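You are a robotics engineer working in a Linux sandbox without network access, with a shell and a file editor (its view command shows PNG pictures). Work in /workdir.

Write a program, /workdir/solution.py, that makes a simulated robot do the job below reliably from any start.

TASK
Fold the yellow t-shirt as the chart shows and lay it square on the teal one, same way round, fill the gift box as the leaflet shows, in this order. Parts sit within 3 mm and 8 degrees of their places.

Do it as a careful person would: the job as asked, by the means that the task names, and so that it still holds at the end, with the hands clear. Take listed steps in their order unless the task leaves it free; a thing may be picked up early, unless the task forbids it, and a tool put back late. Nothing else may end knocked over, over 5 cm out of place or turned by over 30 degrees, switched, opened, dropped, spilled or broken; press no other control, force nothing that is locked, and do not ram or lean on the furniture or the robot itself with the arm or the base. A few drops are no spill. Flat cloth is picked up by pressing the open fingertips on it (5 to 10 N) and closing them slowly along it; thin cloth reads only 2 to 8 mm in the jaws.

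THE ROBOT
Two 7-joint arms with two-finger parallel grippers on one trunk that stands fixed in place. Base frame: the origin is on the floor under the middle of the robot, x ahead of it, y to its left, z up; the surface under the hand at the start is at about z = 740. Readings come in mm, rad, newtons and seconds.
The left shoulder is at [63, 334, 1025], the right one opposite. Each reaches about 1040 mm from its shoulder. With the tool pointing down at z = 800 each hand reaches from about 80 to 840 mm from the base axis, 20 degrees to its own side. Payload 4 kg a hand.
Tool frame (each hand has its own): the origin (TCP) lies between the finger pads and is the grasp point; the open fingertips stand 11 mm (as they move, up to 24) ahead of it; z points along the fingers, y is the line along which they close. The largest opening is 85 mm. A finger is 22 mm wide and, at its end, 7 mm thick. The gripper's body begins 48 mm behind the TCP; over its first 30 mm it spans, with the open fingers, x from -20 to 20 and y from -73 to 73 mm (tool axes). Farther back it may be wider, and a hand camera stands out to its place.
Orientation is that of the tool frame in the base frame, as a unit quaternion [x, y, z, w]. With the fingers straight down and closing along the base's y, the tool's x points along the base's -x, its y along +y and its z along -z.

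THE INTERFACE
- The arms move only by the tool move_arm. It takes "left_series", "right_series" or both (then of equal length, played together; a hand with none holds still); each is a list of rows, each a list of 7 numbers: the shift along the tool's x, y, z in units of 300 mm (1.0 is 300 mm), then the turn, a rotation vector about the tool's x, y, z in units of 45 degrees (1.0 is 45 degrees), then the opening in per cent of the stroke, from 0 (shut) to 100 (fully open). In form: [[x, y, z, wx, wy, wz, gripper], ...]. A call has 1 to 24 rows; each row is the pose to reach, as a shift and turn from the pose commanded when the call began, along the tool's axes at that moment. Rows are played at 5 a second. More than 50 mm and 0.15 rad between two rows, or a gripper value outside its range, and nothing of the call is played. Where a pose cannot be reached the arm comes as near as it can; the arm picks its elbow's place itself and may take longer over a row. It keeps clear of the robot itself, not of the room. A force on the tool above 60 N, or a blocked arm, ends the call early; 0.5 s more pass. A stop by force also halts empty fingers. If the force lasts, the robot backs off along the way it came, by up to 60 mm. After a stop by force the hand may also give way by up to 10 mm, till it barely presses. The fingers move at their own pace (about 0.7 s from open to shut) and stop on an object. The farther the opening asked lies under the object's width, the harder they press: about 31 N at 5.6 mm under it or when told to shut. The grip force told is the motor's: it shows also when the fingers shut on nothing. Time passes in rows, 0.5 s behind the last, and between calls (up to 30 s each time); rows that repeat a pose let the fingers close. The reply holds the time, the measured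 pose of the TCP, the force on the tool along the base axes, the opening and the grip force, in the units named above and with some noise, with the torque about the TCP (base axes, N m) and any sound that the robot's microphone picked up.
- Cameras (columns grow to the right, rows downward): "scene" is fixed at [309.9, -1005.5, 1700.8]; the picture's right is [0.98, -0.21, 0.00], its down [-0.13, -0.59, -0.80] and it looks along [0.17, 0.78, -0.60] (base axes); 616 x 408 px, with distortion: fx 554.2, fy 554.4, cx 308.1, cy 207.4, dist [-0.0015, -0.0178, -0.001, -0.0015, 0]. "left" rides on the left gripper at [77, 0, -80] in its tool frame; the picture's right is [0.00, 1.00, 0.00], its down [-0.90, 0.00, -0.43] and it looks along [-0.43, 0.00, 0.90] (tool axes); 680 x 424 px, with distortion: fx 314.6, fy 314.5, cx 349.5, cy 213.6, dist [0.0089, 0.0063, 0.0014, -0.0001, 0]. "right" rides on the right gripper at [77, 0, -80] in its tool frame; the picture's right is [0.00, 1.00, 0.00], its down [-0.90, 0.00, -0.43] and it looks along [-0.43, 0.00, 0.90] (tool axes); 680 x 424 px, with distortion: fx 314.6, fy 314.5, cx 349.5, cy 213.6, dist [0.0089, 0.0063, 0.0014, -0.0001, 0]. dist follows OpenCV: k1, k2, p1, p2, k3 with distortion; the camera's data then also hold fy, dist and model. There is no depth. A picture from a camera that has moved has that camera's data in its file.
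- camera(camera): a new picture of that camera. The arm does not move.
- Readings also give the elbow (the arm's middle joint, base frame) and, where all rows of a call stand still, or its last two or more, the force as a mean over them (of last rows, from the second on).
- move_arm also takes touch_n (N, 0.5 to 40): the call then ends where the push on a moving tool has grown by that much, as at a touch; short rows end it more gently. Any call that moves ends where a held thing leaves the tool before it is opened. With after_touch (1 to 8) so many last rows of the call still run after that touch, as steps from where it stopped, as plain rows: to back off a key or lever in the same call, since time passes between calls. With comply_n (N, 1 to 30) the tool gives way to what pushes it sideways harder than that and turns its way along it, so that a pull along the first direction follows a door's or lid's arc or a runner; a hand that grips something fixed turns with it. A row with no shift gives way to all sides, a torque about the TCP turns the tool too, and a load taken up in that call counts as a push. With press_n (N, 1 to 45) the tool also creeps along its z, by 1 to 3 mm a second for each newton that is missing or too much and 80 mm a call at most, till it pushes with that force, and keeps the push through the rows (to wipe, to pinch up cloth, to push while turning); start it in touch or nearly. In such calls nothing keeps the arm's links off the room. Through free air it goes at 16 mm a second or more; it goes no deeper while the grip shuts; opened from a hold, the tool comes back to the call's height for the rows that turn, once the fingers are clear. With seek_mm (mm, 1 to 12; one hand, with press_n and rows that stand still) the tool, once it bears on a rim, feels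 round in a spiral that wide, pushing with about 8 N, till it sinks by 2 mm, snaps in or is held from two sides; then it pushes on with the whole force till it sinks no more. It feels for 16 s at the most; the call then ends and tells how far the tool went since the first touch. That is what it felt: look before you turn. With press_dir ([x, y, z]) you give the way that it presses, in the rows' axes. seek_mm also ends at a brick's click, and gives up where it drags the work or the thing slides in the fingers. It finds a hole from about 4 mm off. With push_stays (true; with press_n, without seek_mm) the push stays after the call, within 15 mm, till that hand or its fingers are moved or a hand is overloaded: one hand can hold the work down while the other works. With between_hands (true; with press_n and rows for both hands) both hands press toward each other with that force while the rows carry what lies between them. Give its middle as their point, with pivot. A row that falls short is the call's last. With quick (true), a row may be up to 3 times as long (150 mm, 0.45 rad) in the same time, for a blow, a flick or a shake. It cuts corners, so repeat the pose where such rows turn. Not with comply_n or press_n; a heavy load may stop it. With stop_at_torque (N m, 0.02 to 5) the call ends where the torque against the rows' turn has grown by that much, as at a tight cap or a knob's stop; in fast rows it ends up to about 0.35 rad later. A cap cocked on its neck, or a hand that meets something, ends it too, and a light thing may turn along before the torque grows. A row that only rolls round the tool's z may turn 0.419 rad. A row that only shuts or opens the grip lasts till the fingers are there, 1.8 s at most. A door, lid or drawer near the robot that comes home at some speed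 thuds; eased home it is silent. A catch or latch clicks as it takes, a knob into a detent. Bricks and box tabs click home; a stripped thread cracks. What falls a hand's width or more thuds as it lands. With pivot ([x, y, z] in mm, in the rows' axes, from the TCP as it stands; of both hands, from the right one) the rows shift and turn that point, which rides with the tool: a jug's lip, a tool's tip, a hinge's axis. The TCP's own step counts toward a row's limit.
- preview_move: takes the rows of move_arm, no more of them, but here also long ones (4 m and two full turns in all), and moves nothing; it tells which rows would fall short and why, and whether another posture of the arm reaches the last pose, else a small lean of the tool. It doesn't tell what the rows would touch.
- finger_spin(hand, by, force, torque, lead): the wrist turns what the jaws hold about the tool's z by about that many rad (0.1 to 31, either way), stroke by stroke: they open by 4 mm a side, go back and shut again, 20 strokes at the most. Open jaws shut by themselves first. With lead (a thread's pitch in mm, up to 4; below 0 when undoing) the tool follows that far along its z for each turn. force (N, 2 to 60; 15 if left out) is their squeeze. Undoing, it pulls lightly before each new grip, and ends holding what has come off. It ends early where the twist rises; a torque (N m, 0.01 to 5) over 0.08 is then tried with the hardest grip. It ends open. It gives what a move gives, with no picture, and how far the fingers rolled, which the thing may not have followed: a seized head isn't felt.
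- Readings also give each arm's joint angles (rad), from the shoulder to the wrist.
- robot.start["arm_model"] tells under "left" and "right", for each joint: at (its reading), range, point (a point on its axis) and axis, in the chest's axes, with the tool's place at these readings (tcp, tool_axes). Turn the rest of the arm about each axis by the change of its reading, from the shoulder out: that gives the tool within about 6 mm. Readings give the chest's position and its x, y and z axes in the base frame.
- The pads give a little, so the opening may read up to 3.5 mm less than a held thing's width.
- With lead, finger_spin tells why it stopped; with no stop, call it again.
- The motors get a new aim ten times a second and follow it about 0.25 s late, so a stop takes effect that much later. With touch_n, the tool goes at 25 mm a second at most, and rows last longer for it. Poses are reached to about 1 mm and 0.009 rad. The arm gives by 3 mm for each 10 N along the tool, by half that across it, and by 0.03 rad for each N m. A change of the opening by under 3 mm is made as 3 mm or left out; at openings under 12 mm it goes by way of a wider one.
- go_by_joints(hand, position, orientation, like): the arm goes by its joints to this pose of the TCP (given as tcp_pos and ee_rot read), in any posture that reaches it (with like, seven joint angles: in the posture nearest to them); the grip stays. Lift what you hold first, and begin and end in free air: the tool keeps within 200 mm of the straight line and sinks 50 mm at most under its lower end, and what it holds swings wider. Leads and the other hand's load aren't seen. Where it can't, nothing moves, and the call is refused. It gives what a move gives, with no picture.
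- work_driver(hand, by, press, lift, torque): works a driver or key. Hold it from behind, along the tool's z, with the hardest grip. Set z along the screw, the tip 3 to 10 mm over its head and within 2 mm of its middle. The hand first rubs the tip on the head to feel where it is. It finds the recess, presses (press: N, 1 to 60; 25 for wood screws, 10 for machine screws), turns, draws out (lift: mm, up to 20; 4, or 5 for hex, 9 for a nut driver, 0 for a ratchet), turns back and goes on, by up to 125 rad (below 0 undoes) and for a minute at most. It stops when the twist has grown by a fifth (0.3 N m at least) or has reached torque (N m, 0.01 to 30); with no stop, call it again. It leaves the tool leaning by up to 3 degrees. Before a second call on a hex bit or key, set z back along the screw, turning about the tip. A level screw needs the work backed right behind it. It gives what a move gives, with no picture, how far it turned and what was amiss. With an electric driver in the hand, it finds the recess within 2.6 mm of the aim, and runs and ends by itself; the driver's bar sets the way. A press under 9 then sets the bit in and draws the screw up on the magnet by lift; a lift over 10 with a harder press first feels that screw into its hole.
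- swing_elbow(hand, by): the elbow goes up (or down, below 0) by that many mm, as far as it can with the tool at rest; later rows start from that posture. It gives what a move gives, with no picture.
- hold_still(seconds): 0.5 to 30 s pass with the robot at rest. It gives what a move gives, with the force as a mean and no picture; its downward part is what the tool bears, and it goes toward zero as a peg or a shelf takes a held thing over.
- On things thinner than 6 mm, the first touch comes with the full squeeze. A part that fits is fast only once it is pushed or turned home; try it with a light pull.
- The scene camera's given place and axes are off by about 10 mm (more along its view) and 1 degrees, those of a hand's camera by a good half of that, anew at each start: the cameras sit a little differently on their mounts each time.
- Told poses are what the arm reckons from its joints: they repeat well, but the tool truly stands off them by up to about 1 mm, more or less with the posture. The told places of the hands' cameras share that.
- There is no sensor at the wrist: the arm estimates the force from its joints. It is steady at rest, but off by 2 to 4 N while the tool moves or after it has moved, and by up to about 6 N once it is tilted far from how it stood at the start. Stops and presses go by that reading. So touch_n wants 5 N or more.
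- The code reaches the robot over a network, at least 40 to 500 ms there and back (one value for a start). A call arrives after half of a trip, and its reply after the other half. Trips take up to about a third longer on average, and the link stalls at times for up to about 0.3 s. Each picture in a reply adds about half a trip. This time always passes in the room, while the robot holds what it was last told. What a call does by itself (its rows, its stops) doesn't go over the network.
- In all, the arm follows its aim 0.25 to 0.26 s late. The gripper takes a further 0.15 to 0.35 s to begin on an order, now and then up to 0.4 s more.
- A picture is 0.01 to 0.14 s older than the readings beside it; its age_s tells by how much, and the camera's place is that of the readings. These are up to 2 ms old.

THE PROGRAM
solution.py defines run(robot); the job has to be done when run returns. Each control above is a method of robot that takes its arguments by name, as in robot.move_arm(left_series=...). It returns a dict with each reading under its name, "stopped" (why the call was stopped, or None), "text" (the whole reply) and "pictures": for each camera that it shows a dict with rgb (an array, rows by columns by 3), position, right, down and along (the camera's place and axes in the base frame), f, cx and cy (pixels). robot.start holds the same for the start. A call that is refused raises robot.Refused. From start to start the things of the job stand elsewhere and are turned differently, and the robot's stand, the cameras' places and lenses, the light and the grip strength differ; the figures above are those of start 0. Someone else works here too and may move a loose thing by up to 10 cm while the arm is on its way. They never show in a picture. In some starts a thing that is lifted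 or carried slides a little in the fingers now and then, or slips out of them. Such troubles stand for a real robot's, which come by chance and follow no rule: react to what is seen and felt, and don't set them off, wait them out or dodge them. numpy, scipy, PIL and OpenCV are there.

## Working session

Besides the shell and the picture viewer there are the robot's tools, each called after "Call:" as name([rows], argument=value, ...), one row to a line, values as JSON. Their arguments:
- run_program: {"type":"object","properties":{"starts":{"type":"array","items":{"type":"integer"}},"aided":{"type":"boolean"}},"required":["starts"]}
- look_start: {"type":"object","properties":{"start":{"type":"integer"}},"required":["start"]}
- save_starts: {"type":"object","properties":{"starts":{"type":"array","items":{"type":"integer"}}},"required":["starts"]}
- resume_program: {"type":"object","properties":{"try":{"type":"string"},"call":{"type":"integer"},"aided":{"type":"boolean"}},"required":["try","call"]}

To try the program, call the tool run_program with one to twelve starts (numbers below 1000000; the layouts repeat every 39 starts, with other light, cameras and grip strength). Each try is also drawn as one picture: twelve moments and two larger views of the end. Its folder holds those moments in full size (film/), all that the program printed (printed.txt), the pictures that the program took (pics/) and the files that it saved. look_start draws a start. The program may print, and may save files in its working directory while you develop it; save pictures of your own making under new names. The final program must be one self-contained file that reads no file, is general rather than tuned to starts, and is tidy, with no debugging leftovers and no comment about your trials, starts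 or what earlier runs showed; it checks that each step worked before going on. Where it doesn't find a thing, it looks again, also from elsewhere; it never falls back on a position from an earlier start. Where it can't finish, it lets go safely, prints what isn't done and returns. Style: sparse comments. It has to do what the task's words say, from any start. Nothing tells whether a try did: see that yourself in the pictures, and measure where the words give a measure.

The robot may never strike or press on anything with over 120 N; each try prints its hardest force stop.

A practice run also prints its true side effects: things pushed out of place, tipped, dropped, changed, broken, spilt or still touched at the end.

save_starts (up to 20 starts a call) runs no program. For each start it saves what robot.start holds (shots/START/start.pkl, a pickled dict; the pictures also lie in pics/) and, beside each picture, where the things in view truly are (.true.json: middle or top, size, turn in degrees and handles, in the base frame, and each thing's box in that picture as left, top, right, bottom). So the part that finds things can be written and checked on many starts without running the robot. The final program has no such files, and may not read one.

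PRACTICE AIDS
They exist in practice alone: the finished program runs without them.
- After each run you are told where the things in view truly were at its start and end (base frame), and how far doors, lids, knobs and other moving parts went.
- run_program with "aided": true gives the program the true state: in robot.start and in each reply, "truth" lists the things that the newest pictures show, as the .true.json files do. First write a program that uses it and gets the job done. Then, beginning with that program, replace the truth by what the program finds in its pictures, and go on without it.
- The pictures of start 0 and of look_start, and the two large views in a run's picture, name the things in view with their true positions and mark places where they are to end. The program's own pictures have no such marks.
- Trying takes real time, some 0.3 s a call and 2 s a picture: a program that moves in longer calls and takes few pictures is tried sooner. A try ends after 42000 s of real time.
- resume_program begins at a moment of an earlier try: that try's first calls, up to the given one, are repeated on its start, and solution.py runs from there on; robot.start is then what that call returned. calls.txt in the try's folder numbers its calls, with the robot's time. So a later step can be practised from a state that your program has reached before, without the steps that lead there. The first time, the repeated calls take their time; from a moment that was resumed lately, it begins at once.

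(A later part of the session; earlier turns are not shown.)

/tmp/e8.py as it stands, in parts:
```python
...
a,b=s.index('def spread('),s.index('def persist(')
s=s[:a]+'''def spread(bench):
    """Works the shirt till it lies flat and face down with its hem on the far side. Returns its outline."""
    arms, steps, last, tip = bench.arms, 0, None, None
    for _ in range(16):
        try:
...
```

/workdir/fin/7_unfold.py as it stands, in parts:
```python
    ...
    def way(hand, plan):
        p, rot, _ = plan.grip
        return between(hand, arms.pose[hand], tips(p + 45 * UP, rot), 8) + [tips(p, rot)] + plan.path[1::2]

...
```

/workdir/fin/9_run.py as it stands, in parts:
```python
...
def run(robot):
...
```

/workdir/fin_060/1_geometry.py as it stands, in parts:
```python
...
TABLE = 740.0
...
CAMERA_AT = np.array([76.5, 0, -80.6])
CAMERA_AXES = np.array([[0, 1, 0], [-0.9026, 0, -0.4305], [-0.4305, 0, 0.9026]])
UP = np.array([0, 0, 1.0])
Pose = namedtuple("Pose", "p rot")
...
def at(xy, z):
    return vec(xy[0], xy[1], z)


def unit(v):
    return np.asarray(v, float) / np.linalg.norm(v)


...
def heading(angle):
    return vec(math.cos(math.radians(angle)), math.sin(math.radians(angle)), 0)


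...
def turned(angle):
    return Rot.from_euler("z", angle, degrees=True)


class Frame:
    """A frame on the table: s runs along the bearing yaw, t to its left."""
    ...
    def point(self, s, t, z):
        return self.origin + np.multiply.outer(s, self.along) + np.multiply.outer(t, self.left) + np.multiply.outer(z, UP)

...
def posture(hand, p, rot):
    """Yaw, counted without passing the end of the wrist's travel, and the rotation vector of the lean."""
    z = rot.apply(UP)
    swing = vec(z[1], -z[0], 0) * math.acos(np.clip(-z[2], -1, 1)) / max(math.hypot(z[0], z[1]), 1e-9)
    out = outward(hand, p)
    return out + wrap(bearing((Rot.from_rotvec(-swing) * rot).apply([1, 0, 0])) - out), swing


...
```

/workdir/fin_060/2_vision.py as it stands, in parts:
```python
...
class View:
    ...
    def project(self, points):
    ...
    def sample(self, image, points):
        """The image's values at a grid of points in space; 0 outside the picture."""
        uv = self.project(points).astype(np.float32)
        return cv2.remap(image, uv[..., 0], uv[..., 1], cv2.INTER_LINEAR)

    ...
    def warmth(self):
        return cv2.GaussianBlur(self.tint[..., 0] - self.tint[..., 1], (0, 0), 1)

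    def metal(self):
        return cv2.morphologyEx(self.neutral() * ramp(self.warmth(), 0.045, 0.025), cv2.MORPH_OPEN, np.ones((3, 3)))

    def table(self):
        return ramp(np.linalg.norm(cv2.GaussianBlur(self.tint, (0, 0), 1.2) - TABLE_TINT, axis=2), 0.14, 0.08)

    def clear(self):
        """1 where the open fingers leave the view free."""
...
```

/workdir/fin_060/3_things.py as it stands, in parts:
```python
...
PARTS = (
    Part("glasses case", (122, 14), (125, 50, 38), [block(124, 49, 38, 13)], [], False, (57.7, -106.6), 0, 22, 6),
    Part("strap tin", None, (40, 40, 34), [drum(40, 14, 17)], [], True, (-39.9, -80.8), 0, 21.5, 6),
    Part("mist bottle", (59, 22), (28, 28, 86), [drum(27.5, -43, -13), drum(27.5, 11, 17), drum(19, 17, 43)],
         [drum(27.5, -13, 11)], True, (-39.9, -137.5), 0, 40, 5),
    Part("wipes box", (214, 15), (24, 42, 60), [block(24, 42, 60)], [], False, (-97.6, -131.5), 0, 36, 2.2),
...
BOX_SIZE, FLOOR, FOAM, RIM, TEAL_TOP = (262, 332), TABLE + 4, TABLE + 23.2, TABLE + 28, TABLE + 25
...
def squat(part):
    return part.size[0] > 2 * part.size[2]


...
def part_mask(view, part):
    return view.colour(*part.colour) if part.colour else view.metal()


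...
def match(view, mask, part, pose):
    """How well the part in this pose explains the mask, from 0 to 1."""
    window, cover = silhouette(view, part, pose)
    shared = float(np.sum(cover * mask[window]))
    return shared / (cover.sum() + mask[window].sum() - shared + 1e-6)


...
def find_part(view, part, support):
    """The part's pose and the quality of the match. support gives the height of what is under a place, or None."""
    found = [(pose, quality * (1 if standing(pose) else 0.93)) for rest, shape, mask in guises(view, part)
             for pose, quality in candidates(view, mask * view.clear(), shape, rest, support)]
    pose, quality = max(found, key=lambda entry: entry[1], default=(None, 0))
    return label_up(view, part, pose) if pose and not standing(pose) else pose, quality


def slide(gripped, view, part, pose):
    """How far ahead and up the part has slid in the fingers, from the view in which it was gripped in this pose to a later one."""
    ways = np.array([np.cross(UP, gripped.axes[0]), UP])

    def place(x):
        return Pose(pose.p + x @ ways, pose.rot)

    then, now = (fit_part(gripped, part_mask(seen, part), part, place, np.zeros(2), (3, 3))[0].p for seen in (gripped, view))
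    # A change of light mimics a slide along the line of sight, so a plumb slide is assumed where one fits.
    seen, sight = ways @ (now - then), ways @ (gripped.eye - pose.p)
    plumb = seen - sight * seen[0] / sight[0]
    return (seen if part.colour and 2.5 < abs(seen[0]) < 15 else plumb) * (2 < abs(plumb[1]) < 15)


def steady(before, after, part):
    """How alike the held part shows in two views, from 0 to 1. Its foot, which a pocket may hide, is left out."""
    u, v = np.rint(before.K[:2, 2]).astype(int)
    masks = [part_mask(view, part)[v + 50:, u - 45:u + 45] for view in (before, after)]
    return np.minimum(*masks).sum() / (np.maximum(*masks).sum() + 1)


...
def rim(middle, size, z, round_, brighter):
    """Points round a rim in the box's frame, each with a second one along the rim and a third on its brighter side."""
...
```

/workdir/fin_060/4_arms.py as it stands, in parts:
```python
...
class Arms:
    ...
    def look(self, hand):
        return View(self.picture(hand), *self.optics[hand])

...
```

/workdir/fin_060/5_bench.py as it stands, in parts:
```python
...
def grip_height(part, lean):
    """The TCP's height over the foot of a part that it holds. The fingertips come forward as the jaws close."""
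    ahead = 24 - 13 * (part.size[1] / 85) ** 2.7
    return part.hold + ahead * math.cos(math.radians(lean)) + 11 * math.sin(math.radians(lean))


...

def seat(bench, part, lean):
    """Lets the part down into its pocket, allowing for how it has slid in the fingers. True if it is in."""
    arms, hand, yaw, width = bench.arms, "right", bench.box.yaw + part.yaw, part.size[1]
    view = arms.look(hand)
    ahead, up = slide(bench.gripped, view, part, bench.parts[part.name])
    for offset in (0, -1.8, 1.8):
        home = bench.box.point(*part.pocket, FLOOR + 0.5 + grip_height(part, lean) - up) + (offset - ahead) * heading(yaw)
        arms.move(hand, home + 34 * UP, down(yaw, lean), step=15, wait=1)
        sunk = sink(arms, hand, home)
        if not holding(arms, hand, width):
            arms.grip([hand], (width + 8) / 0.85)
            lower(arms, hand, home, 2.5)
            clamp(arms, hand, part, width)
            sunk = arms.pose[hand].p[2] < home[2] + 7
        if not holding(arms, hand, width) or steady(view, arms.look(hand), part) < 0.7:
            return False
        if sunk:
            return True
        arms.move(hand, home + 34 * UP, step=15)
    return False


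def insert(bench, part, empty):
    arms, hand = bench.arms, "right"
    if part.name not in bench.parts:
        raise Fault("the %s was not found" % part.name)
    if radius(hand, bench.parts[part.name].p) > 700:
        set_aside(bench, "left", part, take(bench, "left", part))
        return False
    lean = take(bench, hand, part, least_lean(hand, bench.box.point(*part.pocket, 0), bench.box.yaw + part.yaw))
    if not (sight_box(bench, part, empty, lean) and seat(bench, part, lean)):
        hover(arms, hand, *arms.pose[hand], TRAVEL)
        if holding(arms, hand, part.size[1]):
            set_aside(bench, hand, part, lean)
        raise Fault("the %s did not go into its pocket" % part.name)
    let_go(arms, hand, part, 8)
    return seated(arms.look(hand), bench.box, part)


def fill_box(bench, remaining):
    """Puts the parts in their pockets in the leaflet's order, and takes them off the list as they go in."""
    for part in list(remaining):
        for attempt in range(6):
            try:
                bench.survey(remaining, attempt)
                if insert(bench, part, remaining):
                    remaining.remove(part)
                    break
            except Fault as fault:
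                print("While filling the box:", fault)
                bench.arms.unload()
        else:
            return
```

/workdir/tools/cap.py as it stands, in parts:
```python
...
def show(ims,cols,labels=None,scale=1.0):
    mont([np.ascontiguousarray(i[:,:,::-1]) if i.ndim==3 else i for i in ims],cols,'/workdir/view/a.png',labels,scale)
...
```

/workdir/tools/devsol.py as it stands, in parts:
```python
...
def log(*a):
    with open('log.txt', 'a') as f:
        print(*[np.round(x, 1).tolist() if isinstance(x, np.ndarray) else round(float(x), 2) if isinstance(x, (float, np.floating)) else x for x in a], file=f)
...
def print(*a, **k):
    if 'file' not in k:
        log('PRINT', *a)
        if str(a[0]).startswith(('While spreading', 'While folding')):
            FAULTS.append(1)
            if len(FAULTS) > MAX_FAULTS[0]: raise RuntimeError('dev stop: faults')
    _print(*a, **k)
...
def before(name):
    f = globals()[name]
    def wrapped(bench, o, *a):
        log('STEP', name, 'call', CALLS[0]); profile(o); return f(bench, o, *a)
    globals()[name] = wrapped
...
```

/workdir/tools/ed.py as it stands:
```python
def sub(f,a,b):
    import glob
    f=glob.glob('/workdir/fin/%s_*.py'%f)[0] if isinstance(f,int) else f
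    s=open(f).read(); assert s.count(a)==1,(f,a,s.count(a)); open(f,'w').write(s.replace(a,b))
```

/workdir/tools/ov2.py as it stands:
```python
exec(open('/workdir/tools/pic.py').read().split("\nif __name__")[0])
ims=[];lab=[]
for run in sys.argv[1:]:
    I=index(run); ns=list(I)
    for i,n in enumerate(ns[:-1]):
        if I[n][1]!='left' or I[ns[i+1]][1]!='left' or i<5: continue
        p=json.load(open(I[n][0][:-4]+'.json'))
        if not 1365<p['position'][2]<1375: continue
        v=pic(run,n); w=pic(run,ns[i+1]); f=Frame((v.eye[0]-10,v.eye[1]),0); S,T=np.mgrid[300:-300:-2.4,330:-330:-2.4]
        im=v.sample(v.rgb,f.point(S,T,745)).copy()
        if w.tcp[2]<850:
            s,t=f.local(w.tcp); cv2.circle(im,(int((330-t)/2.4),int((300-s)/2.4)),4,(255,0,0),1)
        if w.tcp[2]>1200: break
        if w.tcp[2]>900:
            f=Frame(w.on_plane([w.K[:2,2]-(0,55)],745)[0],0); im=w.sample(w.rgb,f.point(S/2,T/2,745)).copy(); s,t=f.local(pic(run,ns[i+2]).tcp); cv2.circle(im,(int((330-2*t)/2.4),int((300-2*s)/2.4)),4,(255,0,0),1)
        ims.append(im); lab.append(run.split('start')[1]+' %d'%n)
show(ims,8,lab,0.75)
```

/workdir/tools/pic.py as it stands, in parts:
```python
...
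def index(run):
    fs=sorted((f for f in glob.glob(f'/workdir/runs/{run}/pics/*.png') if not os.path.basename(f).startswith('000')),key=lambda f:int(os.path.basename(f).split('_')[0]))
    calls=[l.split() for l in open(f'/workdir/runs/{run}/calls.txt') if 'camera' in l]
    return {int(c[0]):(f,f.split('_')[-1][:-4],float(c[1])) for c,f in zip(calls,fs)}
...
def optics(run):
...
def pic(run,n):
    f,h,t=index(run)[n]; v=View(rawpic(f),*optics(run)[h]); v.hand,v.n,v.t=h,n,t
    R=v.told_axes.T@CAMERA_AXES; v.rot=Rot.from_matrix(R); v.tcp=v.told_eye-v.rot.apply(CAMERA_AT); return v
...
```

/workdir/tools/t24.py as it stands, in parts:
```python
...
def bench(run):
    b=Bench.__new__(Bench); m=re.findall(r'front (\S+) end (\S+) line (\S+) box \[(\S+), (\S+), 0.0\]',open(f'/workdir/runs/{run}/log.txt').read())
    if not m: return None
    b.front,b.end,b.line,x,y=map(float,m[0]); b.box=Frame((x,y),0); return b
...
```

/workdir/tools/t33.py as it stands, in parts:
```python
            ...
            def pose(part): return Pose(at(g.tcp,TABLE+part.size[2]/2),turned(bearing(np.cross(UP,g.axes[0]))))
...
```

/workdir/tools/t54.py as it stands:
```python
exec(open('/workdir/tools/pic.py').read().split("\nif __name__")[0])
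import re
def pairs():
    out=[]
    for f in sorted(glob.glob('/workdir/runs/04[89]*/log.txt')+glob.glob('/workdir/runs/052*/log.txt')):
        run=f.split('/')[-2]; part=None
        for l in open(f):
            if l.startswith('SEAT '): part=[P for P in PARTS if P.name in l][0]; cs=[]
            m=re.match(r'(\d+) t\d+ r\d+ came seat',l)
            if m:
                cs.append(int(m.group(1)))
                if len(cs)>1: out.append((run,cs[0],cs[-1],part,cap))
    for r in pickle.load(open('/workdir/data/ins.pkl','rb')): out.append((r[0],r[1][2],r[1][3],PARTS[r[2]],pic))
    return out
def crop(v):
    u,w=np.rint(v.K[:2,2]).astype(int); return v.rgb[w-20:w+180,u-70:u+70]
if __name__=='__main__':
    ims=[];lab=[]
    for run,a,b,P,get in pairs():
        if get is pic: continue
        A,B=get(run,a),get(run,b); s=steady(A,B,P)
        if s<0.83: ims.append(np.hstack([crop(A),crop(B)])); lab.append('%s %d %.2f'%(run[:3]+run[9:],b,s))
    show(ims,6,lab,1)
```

View /workdir/view/a.png

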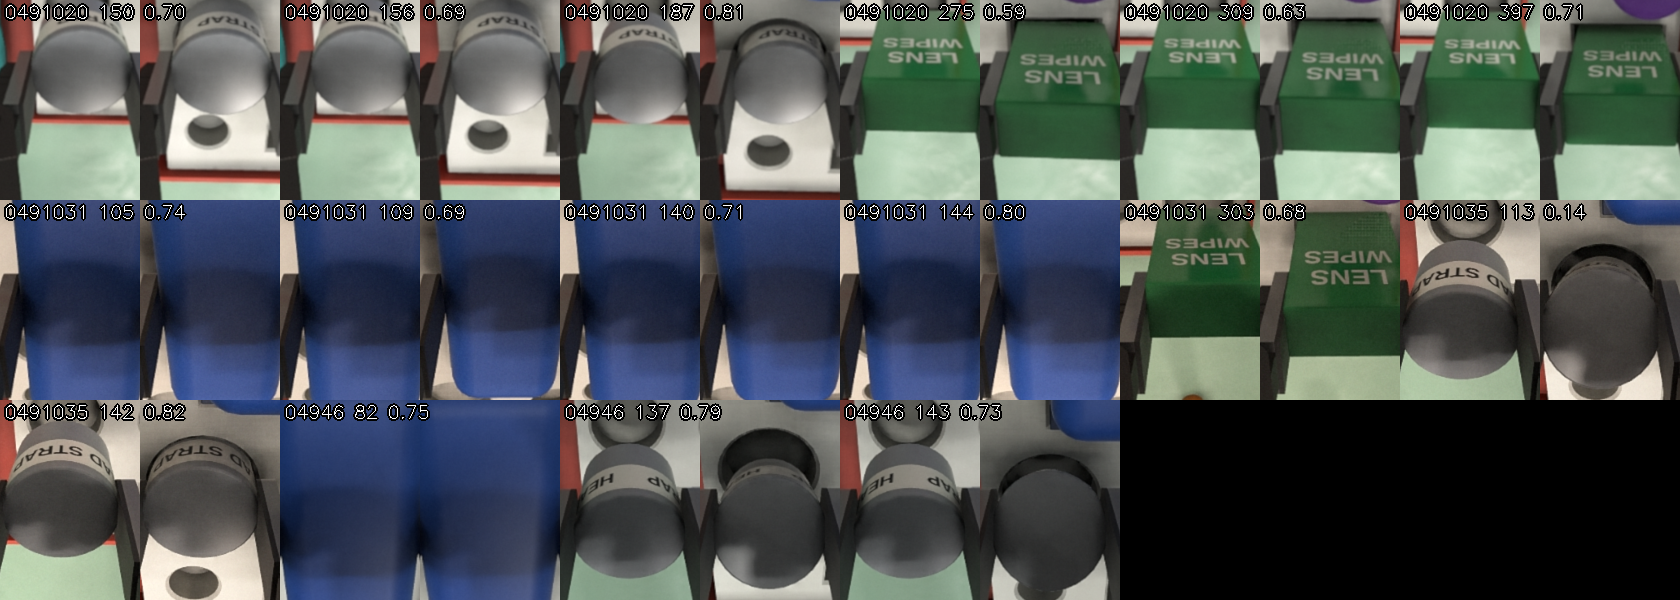

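```bash
cd /workdir && cat > tools/t55.py <<'EOF'
exec(open('/workdir/tools/t54.py').read().split("\nif __name__=='__main__':\n    ims")[0])
def margins(view, box, part):
    def matching(foot):
        middle = foot + part.size[2] / 2
        shape = part._replace(solids=[np.maximum(solid, (-np.inf, -np.inf, FOAM - middle)) for solid in part.solids])
        return match(view, part_mask(view, part), shape, Pose(box.point(*part.pocket, middle), turned(box.yaw)))
    return matching(FLOOR), matching(FOAM)
def boxof(run,ns,P):
    b=pic(run,ns[3]); o=b.tcp[:2]-P.pocket; return Frame((round((o[0]-20)/50)*50+20,round((o[1]-20)/50)*50+20),0)
R=pickle.load(open('/workdir/data/ins.pkl','rb'))
if __name__=='__main__':
  ims=[];lab=[]
  for k,P in enumerate(PARTS):
    s=P.name
    for run,ns,kk,*_ in R:
        if kk!=k or len(ns)<5: continue
        v=pic(run,ns[4])
        if v.hand!='right' or v.tcp[2]>900: continue
        box=boxof(run,ns,P); m=margins(v,box,P); s+=' %s:%.2f/%.2f'%(run[-4:],*m)
        if k==1:
            u,w=v.project(box.point(*P.pocket,775)).astype(int); W=np.s_[w-60:w+60,u-60:u+60]
            ims.append(np.hstack([v.rgb[W],np.repeat((v.metal()[W]*255).astype(np.uint8)[...,None],3,2)])); lab.append('%s %.2f/%.2f'%(run[-4:],*m))
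    print(s)
  show(ims,6,lab,1.2)
EOF
rm -f view/a.png; python3 tools/t55.py
```

```text
glasses case 1039:0.88/0.83 1040:0.92/0.83 1041:0.92/0.82 1044:0.94/0.84 1045:0.92/0.82 1046:0.87/0.79 1047:0.91/0.83 1050:0.92/0.84 1051:0.93/0.84 1052:0.94/0.83 3004:0.95/0.84 3005:0.96/0.85 3006:0.90/0.83 3008:0.95/0.84 3010:0.94/0.83 3012:0.85/0.77 3013:0.96/0.85 3015:0.93/0.83 3016:0.92/0.84 3018:0.95/0.85 3019:0.92/0.82 3025:0.91/0.80
strap tin 1039:0.84/0.58 1040:0.86/0.58 1041:0.60/0.73 1041:0.93/0.58 1044:0.91/0.59 1045:0.76/0.44 1046:0.88/0.57 1047:0.93/0.61 1050:0.56/0.72 1050:0.84/0.59 1051:0.88/0.61 1052:0.90/0.59 3004:0.95/0.60 3005:0.89/0.59 3006:0.86/0.50 3010:0.87/0.62 3012:0.76/0.63 3013:0.93/0.60 3015:0.85/0.64 3016:0.89/0.64 3018:0.94/0.60 3019:0.78/0.55 3025:0.88/0.51
mist bottle 1039:0.71/0.43 1040:0.83/0.43 1041:0.88/0.41 1044:0.77/0.43 1045:0.78/0.46 1046:0.88/0.43 1047:0.78/0.44 1050:0.72/0.39 1051:0.81/0.47 1052:0.85/0.43 3004:0.88/0.43 3005:0.81/0.43 3006:0.74/0.45 3010:0.83/0.46 3012:0.77/0.45 3013:0.86/0.44 3015:0.78/0.45 3016:0.74/0.48 3018:0.83/0.44 3019:0.74/0.42 3025:0.82/0.36
wipes box 1039:0.59/0.46 1040:0.58/0.46 1041:0.66/0.47 1044:0.63/0.47 1045:0.59/0.46 1046:0.60/0.46 1047:0.61/0.45 1050:0.59/0.45 1051:0.58/0.50 1052:0.64/0.47 3004:0.63/0.46 3005:0.61/0.47 3006:0.60/0.46 3010:0.64/0.46 3012:0.61/0.46 3013:0.64/0.47 3015:0.55/0.46 3016:0.57/0.48 3018:0.58/0.48 3019:0.53/0.47 3025:0.62/0.44
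sun stick 1039:0.68/0.46 1040:0.70/0.40 1041:0.77/0.42 1044:0.62/0.50 1045:0.78/0.32 1046:0.70/0.48 1047:0.74/0.41 1050:0.65/0.45 1051:0.72/0.37 1052:0.82/0.37 3004:0.80/0.39 3005:0.81/0.32 3006:0.66/0.49 3010:0.83/0.35 3012:0.86/0.37 3013:0.76/0.43 3015:0.72/0.33 3016:0.72/0.28 3018:0.72/0.39 3019:0.53/0.55 3025:0.75/0.33
```

View /workdir/view/a.png

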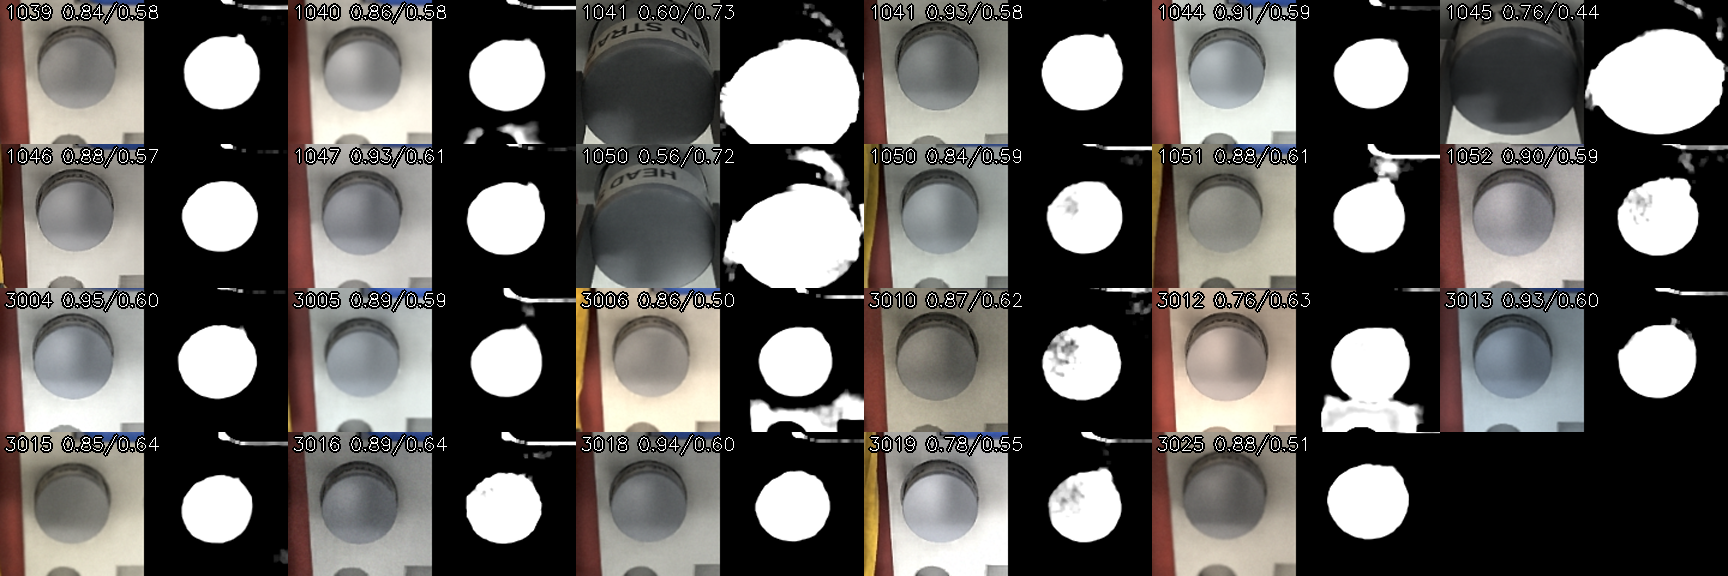

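```bash
cd /workdir && cat > tools/t56.py <<'EOF'
exec(open('/workdir/tools/t55.py').read().split("\nif __name__=='__main__':\n  ims")[0])
seen=set()
disc=np.array([heading(a)*r for a in range(0,360,15) for r in (4,8,12,16)])[None]
def pc(x): return '%5.0f %3.0f %3.0f'%tuple(1000*np.percentile(x,(15,50,85)))
print('run  | lid top | lid gripped | lid held | lid in | foam survey | foam held | quality, cast')
for run,ns,kk,pose,*_ in R:
    if kk!=1 or run in seen: continue
    seen.add(run); P=PARTS[1]; box=boxof(run,ns,P); top,g,a,b=[pic(run,n) for n in ns[:4]]
    lid=at(pose[0],774); I=index(run)
    sv=[pic(run,n) for n in list(I)[4:6] if I[n][1]=='right'][0]
    foam=box.point(*rim((0,-106.6),(235,92),FOAM,False,1)[:,0].T)[None]
    ok=a.sample(a.clear(),foam)>0.9
    print(run[-4:],'|',pc(top.sample(top.warmth(),lid+disc)),'|',*[pc(g.sample(v.warmth(),lid+disc))+' |' for v in (g,a,b)],pc(sv.sample(sv.warmth(),foam)),'|',pc(a.sample(a.warmth(),foam)[ok]),'| %.2f'%find_part(top,P,lambda p:TABLE if np.linalg.norm((p-g.tcp)[:2])<25 else None)[1],(optics(run)['right'][1]*100))
EOF
python3 tools/t56.py
```

```text
run  | lid top | lid gripped | lid held | lid in | foam survey | foam held | quality, cast
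1039 |   -15 -12  -8 |   -14  -8   0 |   -23 -13  -3 |   -15  -8   3 |    36  47  66 |    -7  66  84 | 0.95 [ 0.2 -4.5]
1040 |   -12 -10  -8 |   -12  -8  -2 |   -10  -4   9 |    -1   6  22 |    36  73  81 |     5  72  85 | 0.95 [-1.2 -2.2]
1041 |   -14  -8  -4 |    -9   4  24 |   -24 -15  -4 |   -19 -10   3 |    72  78  89 |   -14  79  91 | 0.97 [-4.5 -2.8]
1044 |   -12  -8  -6 |    -9  -0  20 |   -15  -4  11 |    -6   2  19 |    68  76  85 |    11  76  82 | 0.96 [-6.3  0.3]
1045 |   -27 -20  -6 |   -50 -42 -33 |   -40 -33 -26 |   -34 -28 -23 |    73  76  83 |   -33  72  86 | 0.95 [-4.6 -0.2]
1046 |   -13 -10  -6 |   -41 -31 -14 |   -37 -30 -25 |   -31 -24 -19 |    38  64  77 |   -26  78  85 | 0.97 [-1.5 -1.6]
1047 |   -15  -9  -1 |   -37 -24 -12 |   -35 -26 -17 |   -25 -17 -11 |    55  66  77 |   -16  69  82 | 0.97 [-3.   1.6]
1050 |    -7  -2   7 |   -25 -16 -10 |   -19  -8   3 |   -14  -4   7 |    66  72  77 |     6  68  98 | 0.95 [-7.2  0.2]
1051 |     3   7  12 |    18  27  35 |    20  30  48 |    23  32  48 |    56  63  79 |    36  75  88 | 0.96 [-1.8 -7.1]
1052 |    -9   3  15 |   -31 -22 -13 |   -22 -13   1 |   -18 -10   3 |    31  52  78 |    -6  67  86 | 0.95 [-0.9  1.2]
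3004 |   -19 -13  -8 |   -14  -8   4 |   -23 -18 -11 |   -12  -3   9 |    79  82  86 |   -12  79  92 | 0.96 [-5.3  2.2]
3005 |    -1   0   4 |     9  25  43 |    16  27  53 |    18  30  54 |    58  63  73 |    35  77  85 | 0.95 [-6.9  2.2]
3006 |   -12  -9  -5 |   -20 -11   0 |   -19 -10   2 |   -16  -8   5 |   -59 -24  26 |    -2  72  90 | 0.95 [ 2.7 -7.5]
3008 |     3   8  17 |    21  44  57 |    32  45  74 |    35  48  75 |    69  74  80 |    62  80 102 | 0.95 [-1.7 -2.8]
3010 |   -29 -23 -18 |   -32 -23 -12 |   -18  -4   7 |    -7   4  19 |    60  67  79 |     6  64  91 | 0.96 [ 0.1 -8.2]
3012 |   -19 -14  -7 |   -58 -36 -28 |   -25 -20  -9 |   -20 -15  -7 |   -15  58  82 |   -16  77  92 | 0.96 [ 7.  -7.2]
3013 |   -11  -2   2 |    -4  13  39 |   -24 -15  -4 |   -12  -1  15 |    78  85  88 |    -7  77  90 | 0.95 [-13.1   8.5]
3015 |    -8  -4  -1 |   -10   3  10 |     6  19  36 |    13  24  40 |    11  38  70 |    39  73  94 | 0.97 [-1.1 -7.1]
3016 |   -18  -9   2 |   -22 -13  -3 |   -15  -6   6 |    -4   6  18 |    79  84  95 |     8  76  83 | 0.96 [-4.4  1.7]
3018 |    -5  -2   0 |     2   9  16 |     8  18  40 |    11  23  45 |    77  80  89 |    21  77  91 | 0.96 [-4.7 -0.5]
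3019 |    -2   3   9 |    18  25  35 |    14  23  39 |    22  31  52 |    68  74  85 |    39  74  98 | 0.97 [-4.   1.8]
3025 |   -24 -18 -14 |   -32 -19  -8 |   -37 -28 -16 |   -24 -15  -8 |    72  80  89 |   -23  75  89 | 0.96 [ 1.1 -4.8]
```

```bash
cd /workdir && cat > tools/t57.py <<'EOF'
exec(open('/workdir/tools/t54.py').read().split("\nif __name__=='__main__':\n    ims")[0])
def tool(v):
    R=Rot.from_matrix(v.told_axes.T@CAMERA_AXES); return v.told_eye-R.apply(CAMERA_AT),R
def alike(A,B,P):
    p,R=tool(A); lean=math.degrees(np.linalg.norm(posture('right',p,R)[1]))
    front=unit(at(R.apply([1,0,0]),0))
    u,v=np.rint(A.project(p+UP*(P.size[2]-grip_height(P,lean))+front*P.size[0]/2)).astype(int)
    def fine(view):
        g=np.log(view.grey+10); return cv2.GaussianBlur(g,(0,0),1.2)-cv2.GaussianBlur(g,(0,0),4)
    r=cv2.matchTemplate(fine(B)[v-22:v+24,u-34:u+34],fine(A)[v-18:v+20,u-30:u+30],cv2.TM_CCOEFF_NORMED)
    return r.max(),(u,v)
ims=[];lab=[]
for run,a,b,P,get in pairs():
    if P.colour: continue
    A,B=get(run,a),get(run,b); s,(u,v)=alike(A,B,P)
    for V in (A,B): cv2.rectangle(V.rgb,(u-30,v-18),(u+30,v+20),(255,0,0))
    ims.append((s,np.hstack([crop(A)[:150],crop(B)[:150]]),'%s %d %.2f'%(run[:3]+run[9:],b,s)))
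ims.sort(key=lambda e:e[0]); print([round(float(e[0]),2) for e in ims])
show([e[1] for e in ims[:24]],6,[e[2] for e in ims[:24]],1)
EOF
rm -f view/a.png; python3 tools/t57.py
```

```text
[0.16, 0.19, 0.23, 0.3, 0.67, 0.79, 0.88, 0.88, 0.88, 0.91, 0.91, 0.91, 0.91, 0.91, 0.91, 0.91, 0.92, 0.92, 0.92, 0.93, 0.93, 0.93, 0.93, 0.94, 0.94, 0.94, 0.94, 0.94, 0.95, 0.95, 0.95, 0.95, 0.96, 0.96, 0.96, 0.96, 0.96, 0.96, 0.96, 0.96, 0.96, 0.96, 0.96, 0.96, 0.97, 0.97, 0.97, 0.97, 0.97, 0.97, 0.97, 0.97, 0.97, 0.98, 0.98]
```

View /workdir/view/a.png

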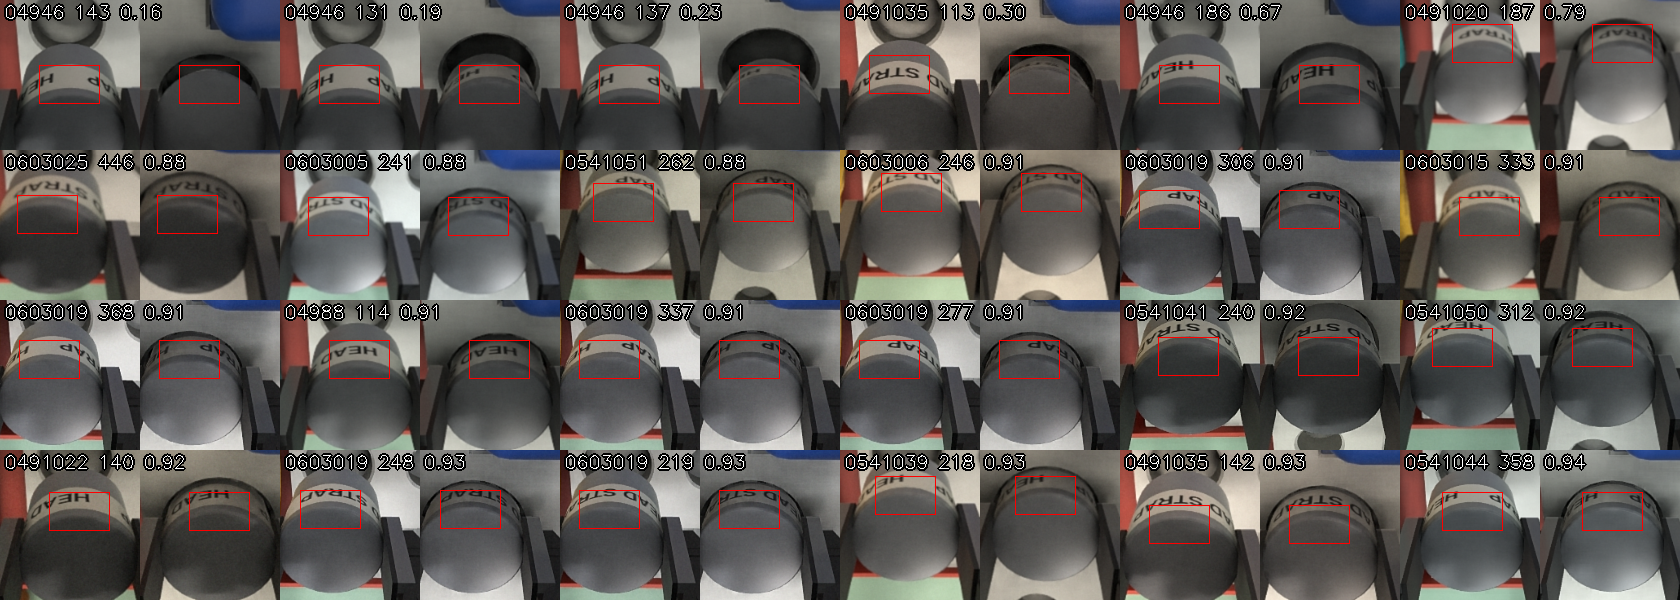

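```bash
cd /workdir && cat tools/final2.py; rm -f view/a.png; python3 tools/final2.py 060
```

```text
exec(open('/workdir/tools/pic.py').read().split("\nif __name__")[0])
ims=[];lab=[]
for run in sorted(sum([glob.glob('/workdir/runs/%s*'%a) for a in sys.argv[1:]],[])):
    run=os.path.basename(run); I=index(run); P={n:json.load(open(f[:-4]+'.json'))['position'] for n,(f,h,t) in I.items()}
    ns=[n for n in I if I[n][1]=='right' and 1120<P[n][2]<1136 and abs(json.load(open(I[n][0][:-4]+'.json'))['along'][2])>0.9]
    if not ns: print(run,'none'); continue
    bs=[b for n in [m for m in I if P[m][2]>1372 and m<ns[-1]][2:][-4:] for b in [find_box(pic(run,n))] if b]
    box=Frame(np.median([b.origin for b in bs],0),np.median([b.yaw for b in bs])); c=box.point(-3,55,0)
    o=Outline(pic(run,ns[-1]),c,box.yaw,780); top=o.view
    print(run,len(ns),'L',[round(o.side(1,s,6)) for s in (-85,-40,0,40,70)],'R',[round(o.side(-1,s,6)) for s in (-85,-40,0,40,70)],'near',[round(o.end(-1,t,8)) for t in (60,0,-60)],'far',[round(o.end(1,t,8)) for t in (70,0,-70)],'box',o.edge.min(0),o.edge.max(0),'size',np.ptp(o.edge,axis=0),'over',overhang(o))
    S,T=np.mgrid[150:-150:-0.85,135:-135:-0.85]
    im=top.sample(top.rgb,o.point(S,T,780)).copy(); cv2.rectangle(im,(int(41/.85),int(36/.85)),(int(229/.85),int(264/.85)),(0,0,255),1)
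    ims.append(im); lab.append(run.split('start')[1]+(' tucked' if len(ns)>1 else ''))
show(ims,5,lab,1.0)
060_start3004 1 L [78, 84, 92, 86, 75] R [-92, -94, -97, -102, -99] near [-119, -120, -118] far [92, 104, 103] box [-120. -102.] [113.  94.] size [233. 196.] over 7.5
060_start3005 1 L [90, 98, 102, 103, 101] R [-88, -88, -90, -96, -95] near [-119, -119, -112] far [106, 103, 96] box [-119.  -96.] [114. 106.] size [233. 202.] over 13.0
060_start3006 1 L [84, 89, 94, 97, 99] R [-91, -98, -101, -103, -97] near [-114, -120, -117] far [91, 91, 94] box [-121. -103.] [102.  99.] size [223. 202.] over 13.0
060_start3008 1 L [85, 84, 83, 86, 83] R [-85, -93, -102, -110, -114] near [-105, -112, -112] far [103, 104, 106] box [-113. -115.] [112.  87.] size [225. 202.] over 20.5
060_start3010 1 L [82, 87, 96, 103, 100] R [-83, -83, -87, -89, -85] near [-117, -119, -113] far [99, 103, 101] box [-120.  -89.] [114. 103.] size [234. 192.] over 8.5
060_start3012 1 L [88, 88, 90, 89, 84] R [-90, -88, -89, -89, -87] near [-119, -119, -113] far [95, 97, 95] box [-120.  -93.] [111.  90.] size [231. 183.] over 6.0
060_start3013 1 L [90, 87, 88, 89, 81] R [-82, -88, -94, -98, -98] near [-117, -119, -113] far [93, 97, 100] box [-119. -100.] [108.  91.] size [227. 191.] over 6.5
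060_start3015 1 L [91, 94, 99, 101, 102] R [-87, -87, -92, -98, -94] near [-113, -118, -112] far [94, 101, 101] box [-119.  -98.] [111. 103.] size [230. 201.] over 12.0
060_start3016 1 L [95, 100, 101, 102, 93] R [-86, -86, -88, -89, -87] near [-122, -119, -114] far [89, 93, 94] box [-122.  -90.] [107. 102.] size [229. 192.] over 7.5
060_start3018 1 L [98, 98, 98, 99, 100] R [-88, -91, -93, -92, -81] near [-120, -121, -113] far [94, 92, 87] box [-122.  -99.] [104. 100.] size [226. 199.] over 10.5
060_start3019 1 L [90, 87, 88, 91, 88] R [-95, -99, -102, -108, -106] near [-120, -127, -122] far [96, 96, 99] box [-127. -108.] [110.  92.] size [237. 200.] over 13.5
060_start3025 1 L [85, 84, 86, 92, 89] R [-85, -83, -85, -89, -87] near [-113, -120, -113] far [107, 104, 104] box [-120.  -90.] [114.  92.] size [234. 182.] over 7.0
```

View /workdir/view/a.png

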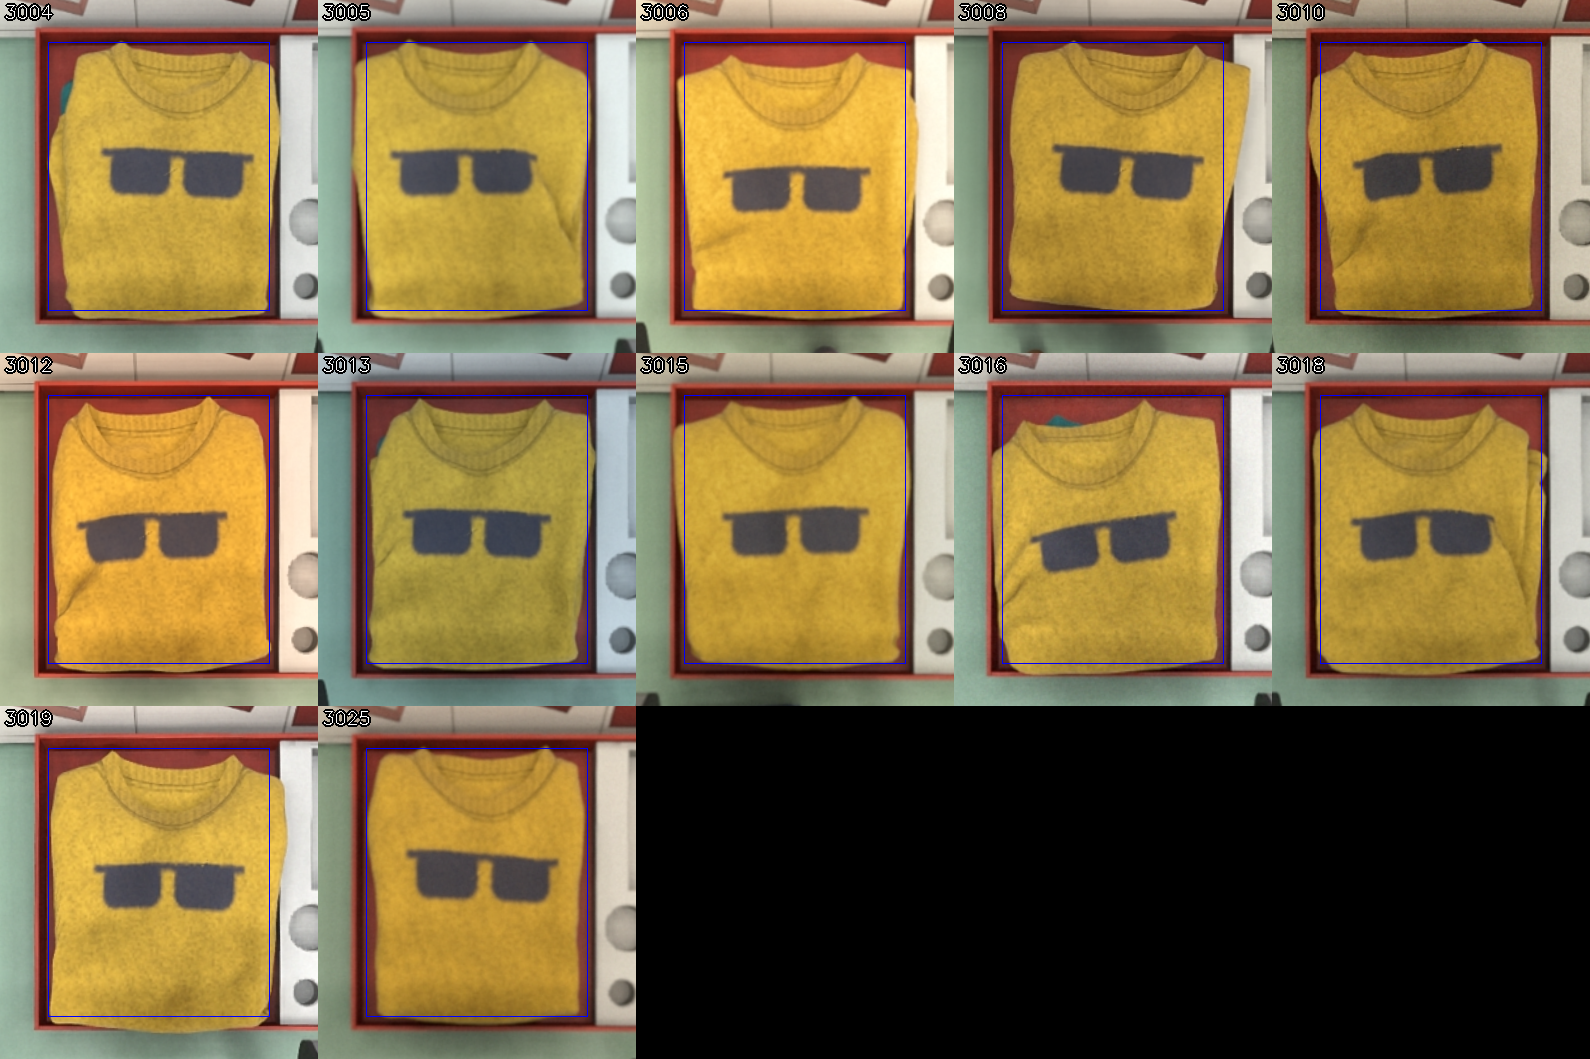

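```bash
cd /workdir && cat > /tmp/e9.py <<'EOF'
exec(open('/workdir/tools/ed.py').read())
sub(3,'''(seen if part.colour and 2.5 < abs(seen[0]) < 15 else plumb)''','''(seen if 2.5 < abs(seen[0]) < 15 else plumb)''')
sub(3,'''def steady(before, after, part):
    """How alike the held part shows in two views, from 0 to 1. Its foot, which a pocket may hide, is left out."""
    u, v = np.rint(before.K[:2, 2]).astype(int)
    masks = [part_mask(view, part)[v + 50:, u - 45:u + 45] for view in (before, after)]
    return np.minimum(*masks).sum() / (np.maximum(*masks).sum() + 1)
''','''def steady(before, after, part, edge):
    """Whether the held part's top shows alike in two views. The tin mirrors the lamps, so it is told by the detail round an edge."""
    if not part.colour:
        u, v = np.rint(before.project(edge)).astype(int)
        patch, field = (view.detail()[v - 21 - r:v + 18 + r, u - 30 - r:u + 30 + r] for view, r in ((before, 0), (after, 4)))
        return cv2.matchTemplate(field, patch, cv2.TM_CCOEFF_NORMED).max() > 0.5
    u, v = np.rint(before.K[:2, 2]).astype(int)
    masks = [part_mask(view, part)[v + 50:, u - 45:u + 45] for view in (before, after)]
    return np.minimum(*masks).sum() > (0.5 if squat(part) else 0.7) * np.maximum(*masks).sum()
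''')
sub(2,'''    def table(self):
''','''    def detail(self):
        light = np.log(self.grey + 10)
        return cv2.GaussianBlur(light, (0, 0), 1.2) - cv2.GaussianBlur(light, (0, 0), 4)

    def table(self):
''')
sub(5,'''def seat(bench, part, lean):
    """Lets the part down into its pocket, allowing for how it has slid in the fingers. True if it is in."""
    arms, hand, yaw, width = bench.arms, "right", bench.box.yaw + part.yaw, part.size[1]
    view = arms.look(hand)
    ahead, up = slide(bench.gripped, view, part, bench.parts[part.name])
''','''def seat(bench, part, lean, wary):
    """Lets the part down into its pocket, allowing for how it has slid. True if it is in and, if wary, has not shifted on the way."""
    arms, hand, yaw, width = bench.arms, "right", bench.box.yaw + part.yaw, part.size[1]
    view, edge = arms.look(hand), arms.pose[hand].p + (part.size[2] - grip_height(part, lean)) * UP + part.size[0] / 2 * heading(yaw)
    ahead, up = slide(bench.gripped, view, part, bench.parts[part.name]) if part.colour else (0, 0)
''')
sub(5,'''or steady(view, arms.look(hand), part) < 0.7:''','''or wary and not steady(view, arms.look(hand), part, edge):''')
sub(5,'''def insert(bench, part, empty):''','''def insert(bench, part, empty, wary):''')
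sub(5,'''seat(bench, part, lean)):''','''seat(bench, part, lean, wary)):''')
sub(5,'''if insert(bench, part, remaining):''','''if insert(bench, part, remaining, wary=attempt < 3):''')
EOF
python3 /tmp/e9.py
cat > /tmp/t2.py <<'EOF'
exec(open('/workdir/tools/t57.py').read().split("def alike")[0])
n=0
for run,a,b,P,get in pairs():
    A,B=get(run,a),get(run,b); p,R=tool(A); lean=math.degrees(np.linalg.norm(posture('right',p,R)[1])); n+=1
    if not steady(A,B,P,p+UP*(P.size[2]-grip_height(P,lean))+unit(at(R.apply([1,0,0]),0))*P.size[0]/2): print(run,b,P.name)
print(n)
EOF
python3 /tmp/t2.py; rm -f view/a.png; python3 tools/ov2.py $(cd runs; ls -d 060_*)
```

```text
049_start1020 275 wipes box
049_start1020 309 wipes box
049_start1031 303 wipes box
049_start1035 113 strap tin
049_start46 131 strap tin
049_start46 137 strap tin
049_start46 143 strap tin
179
```

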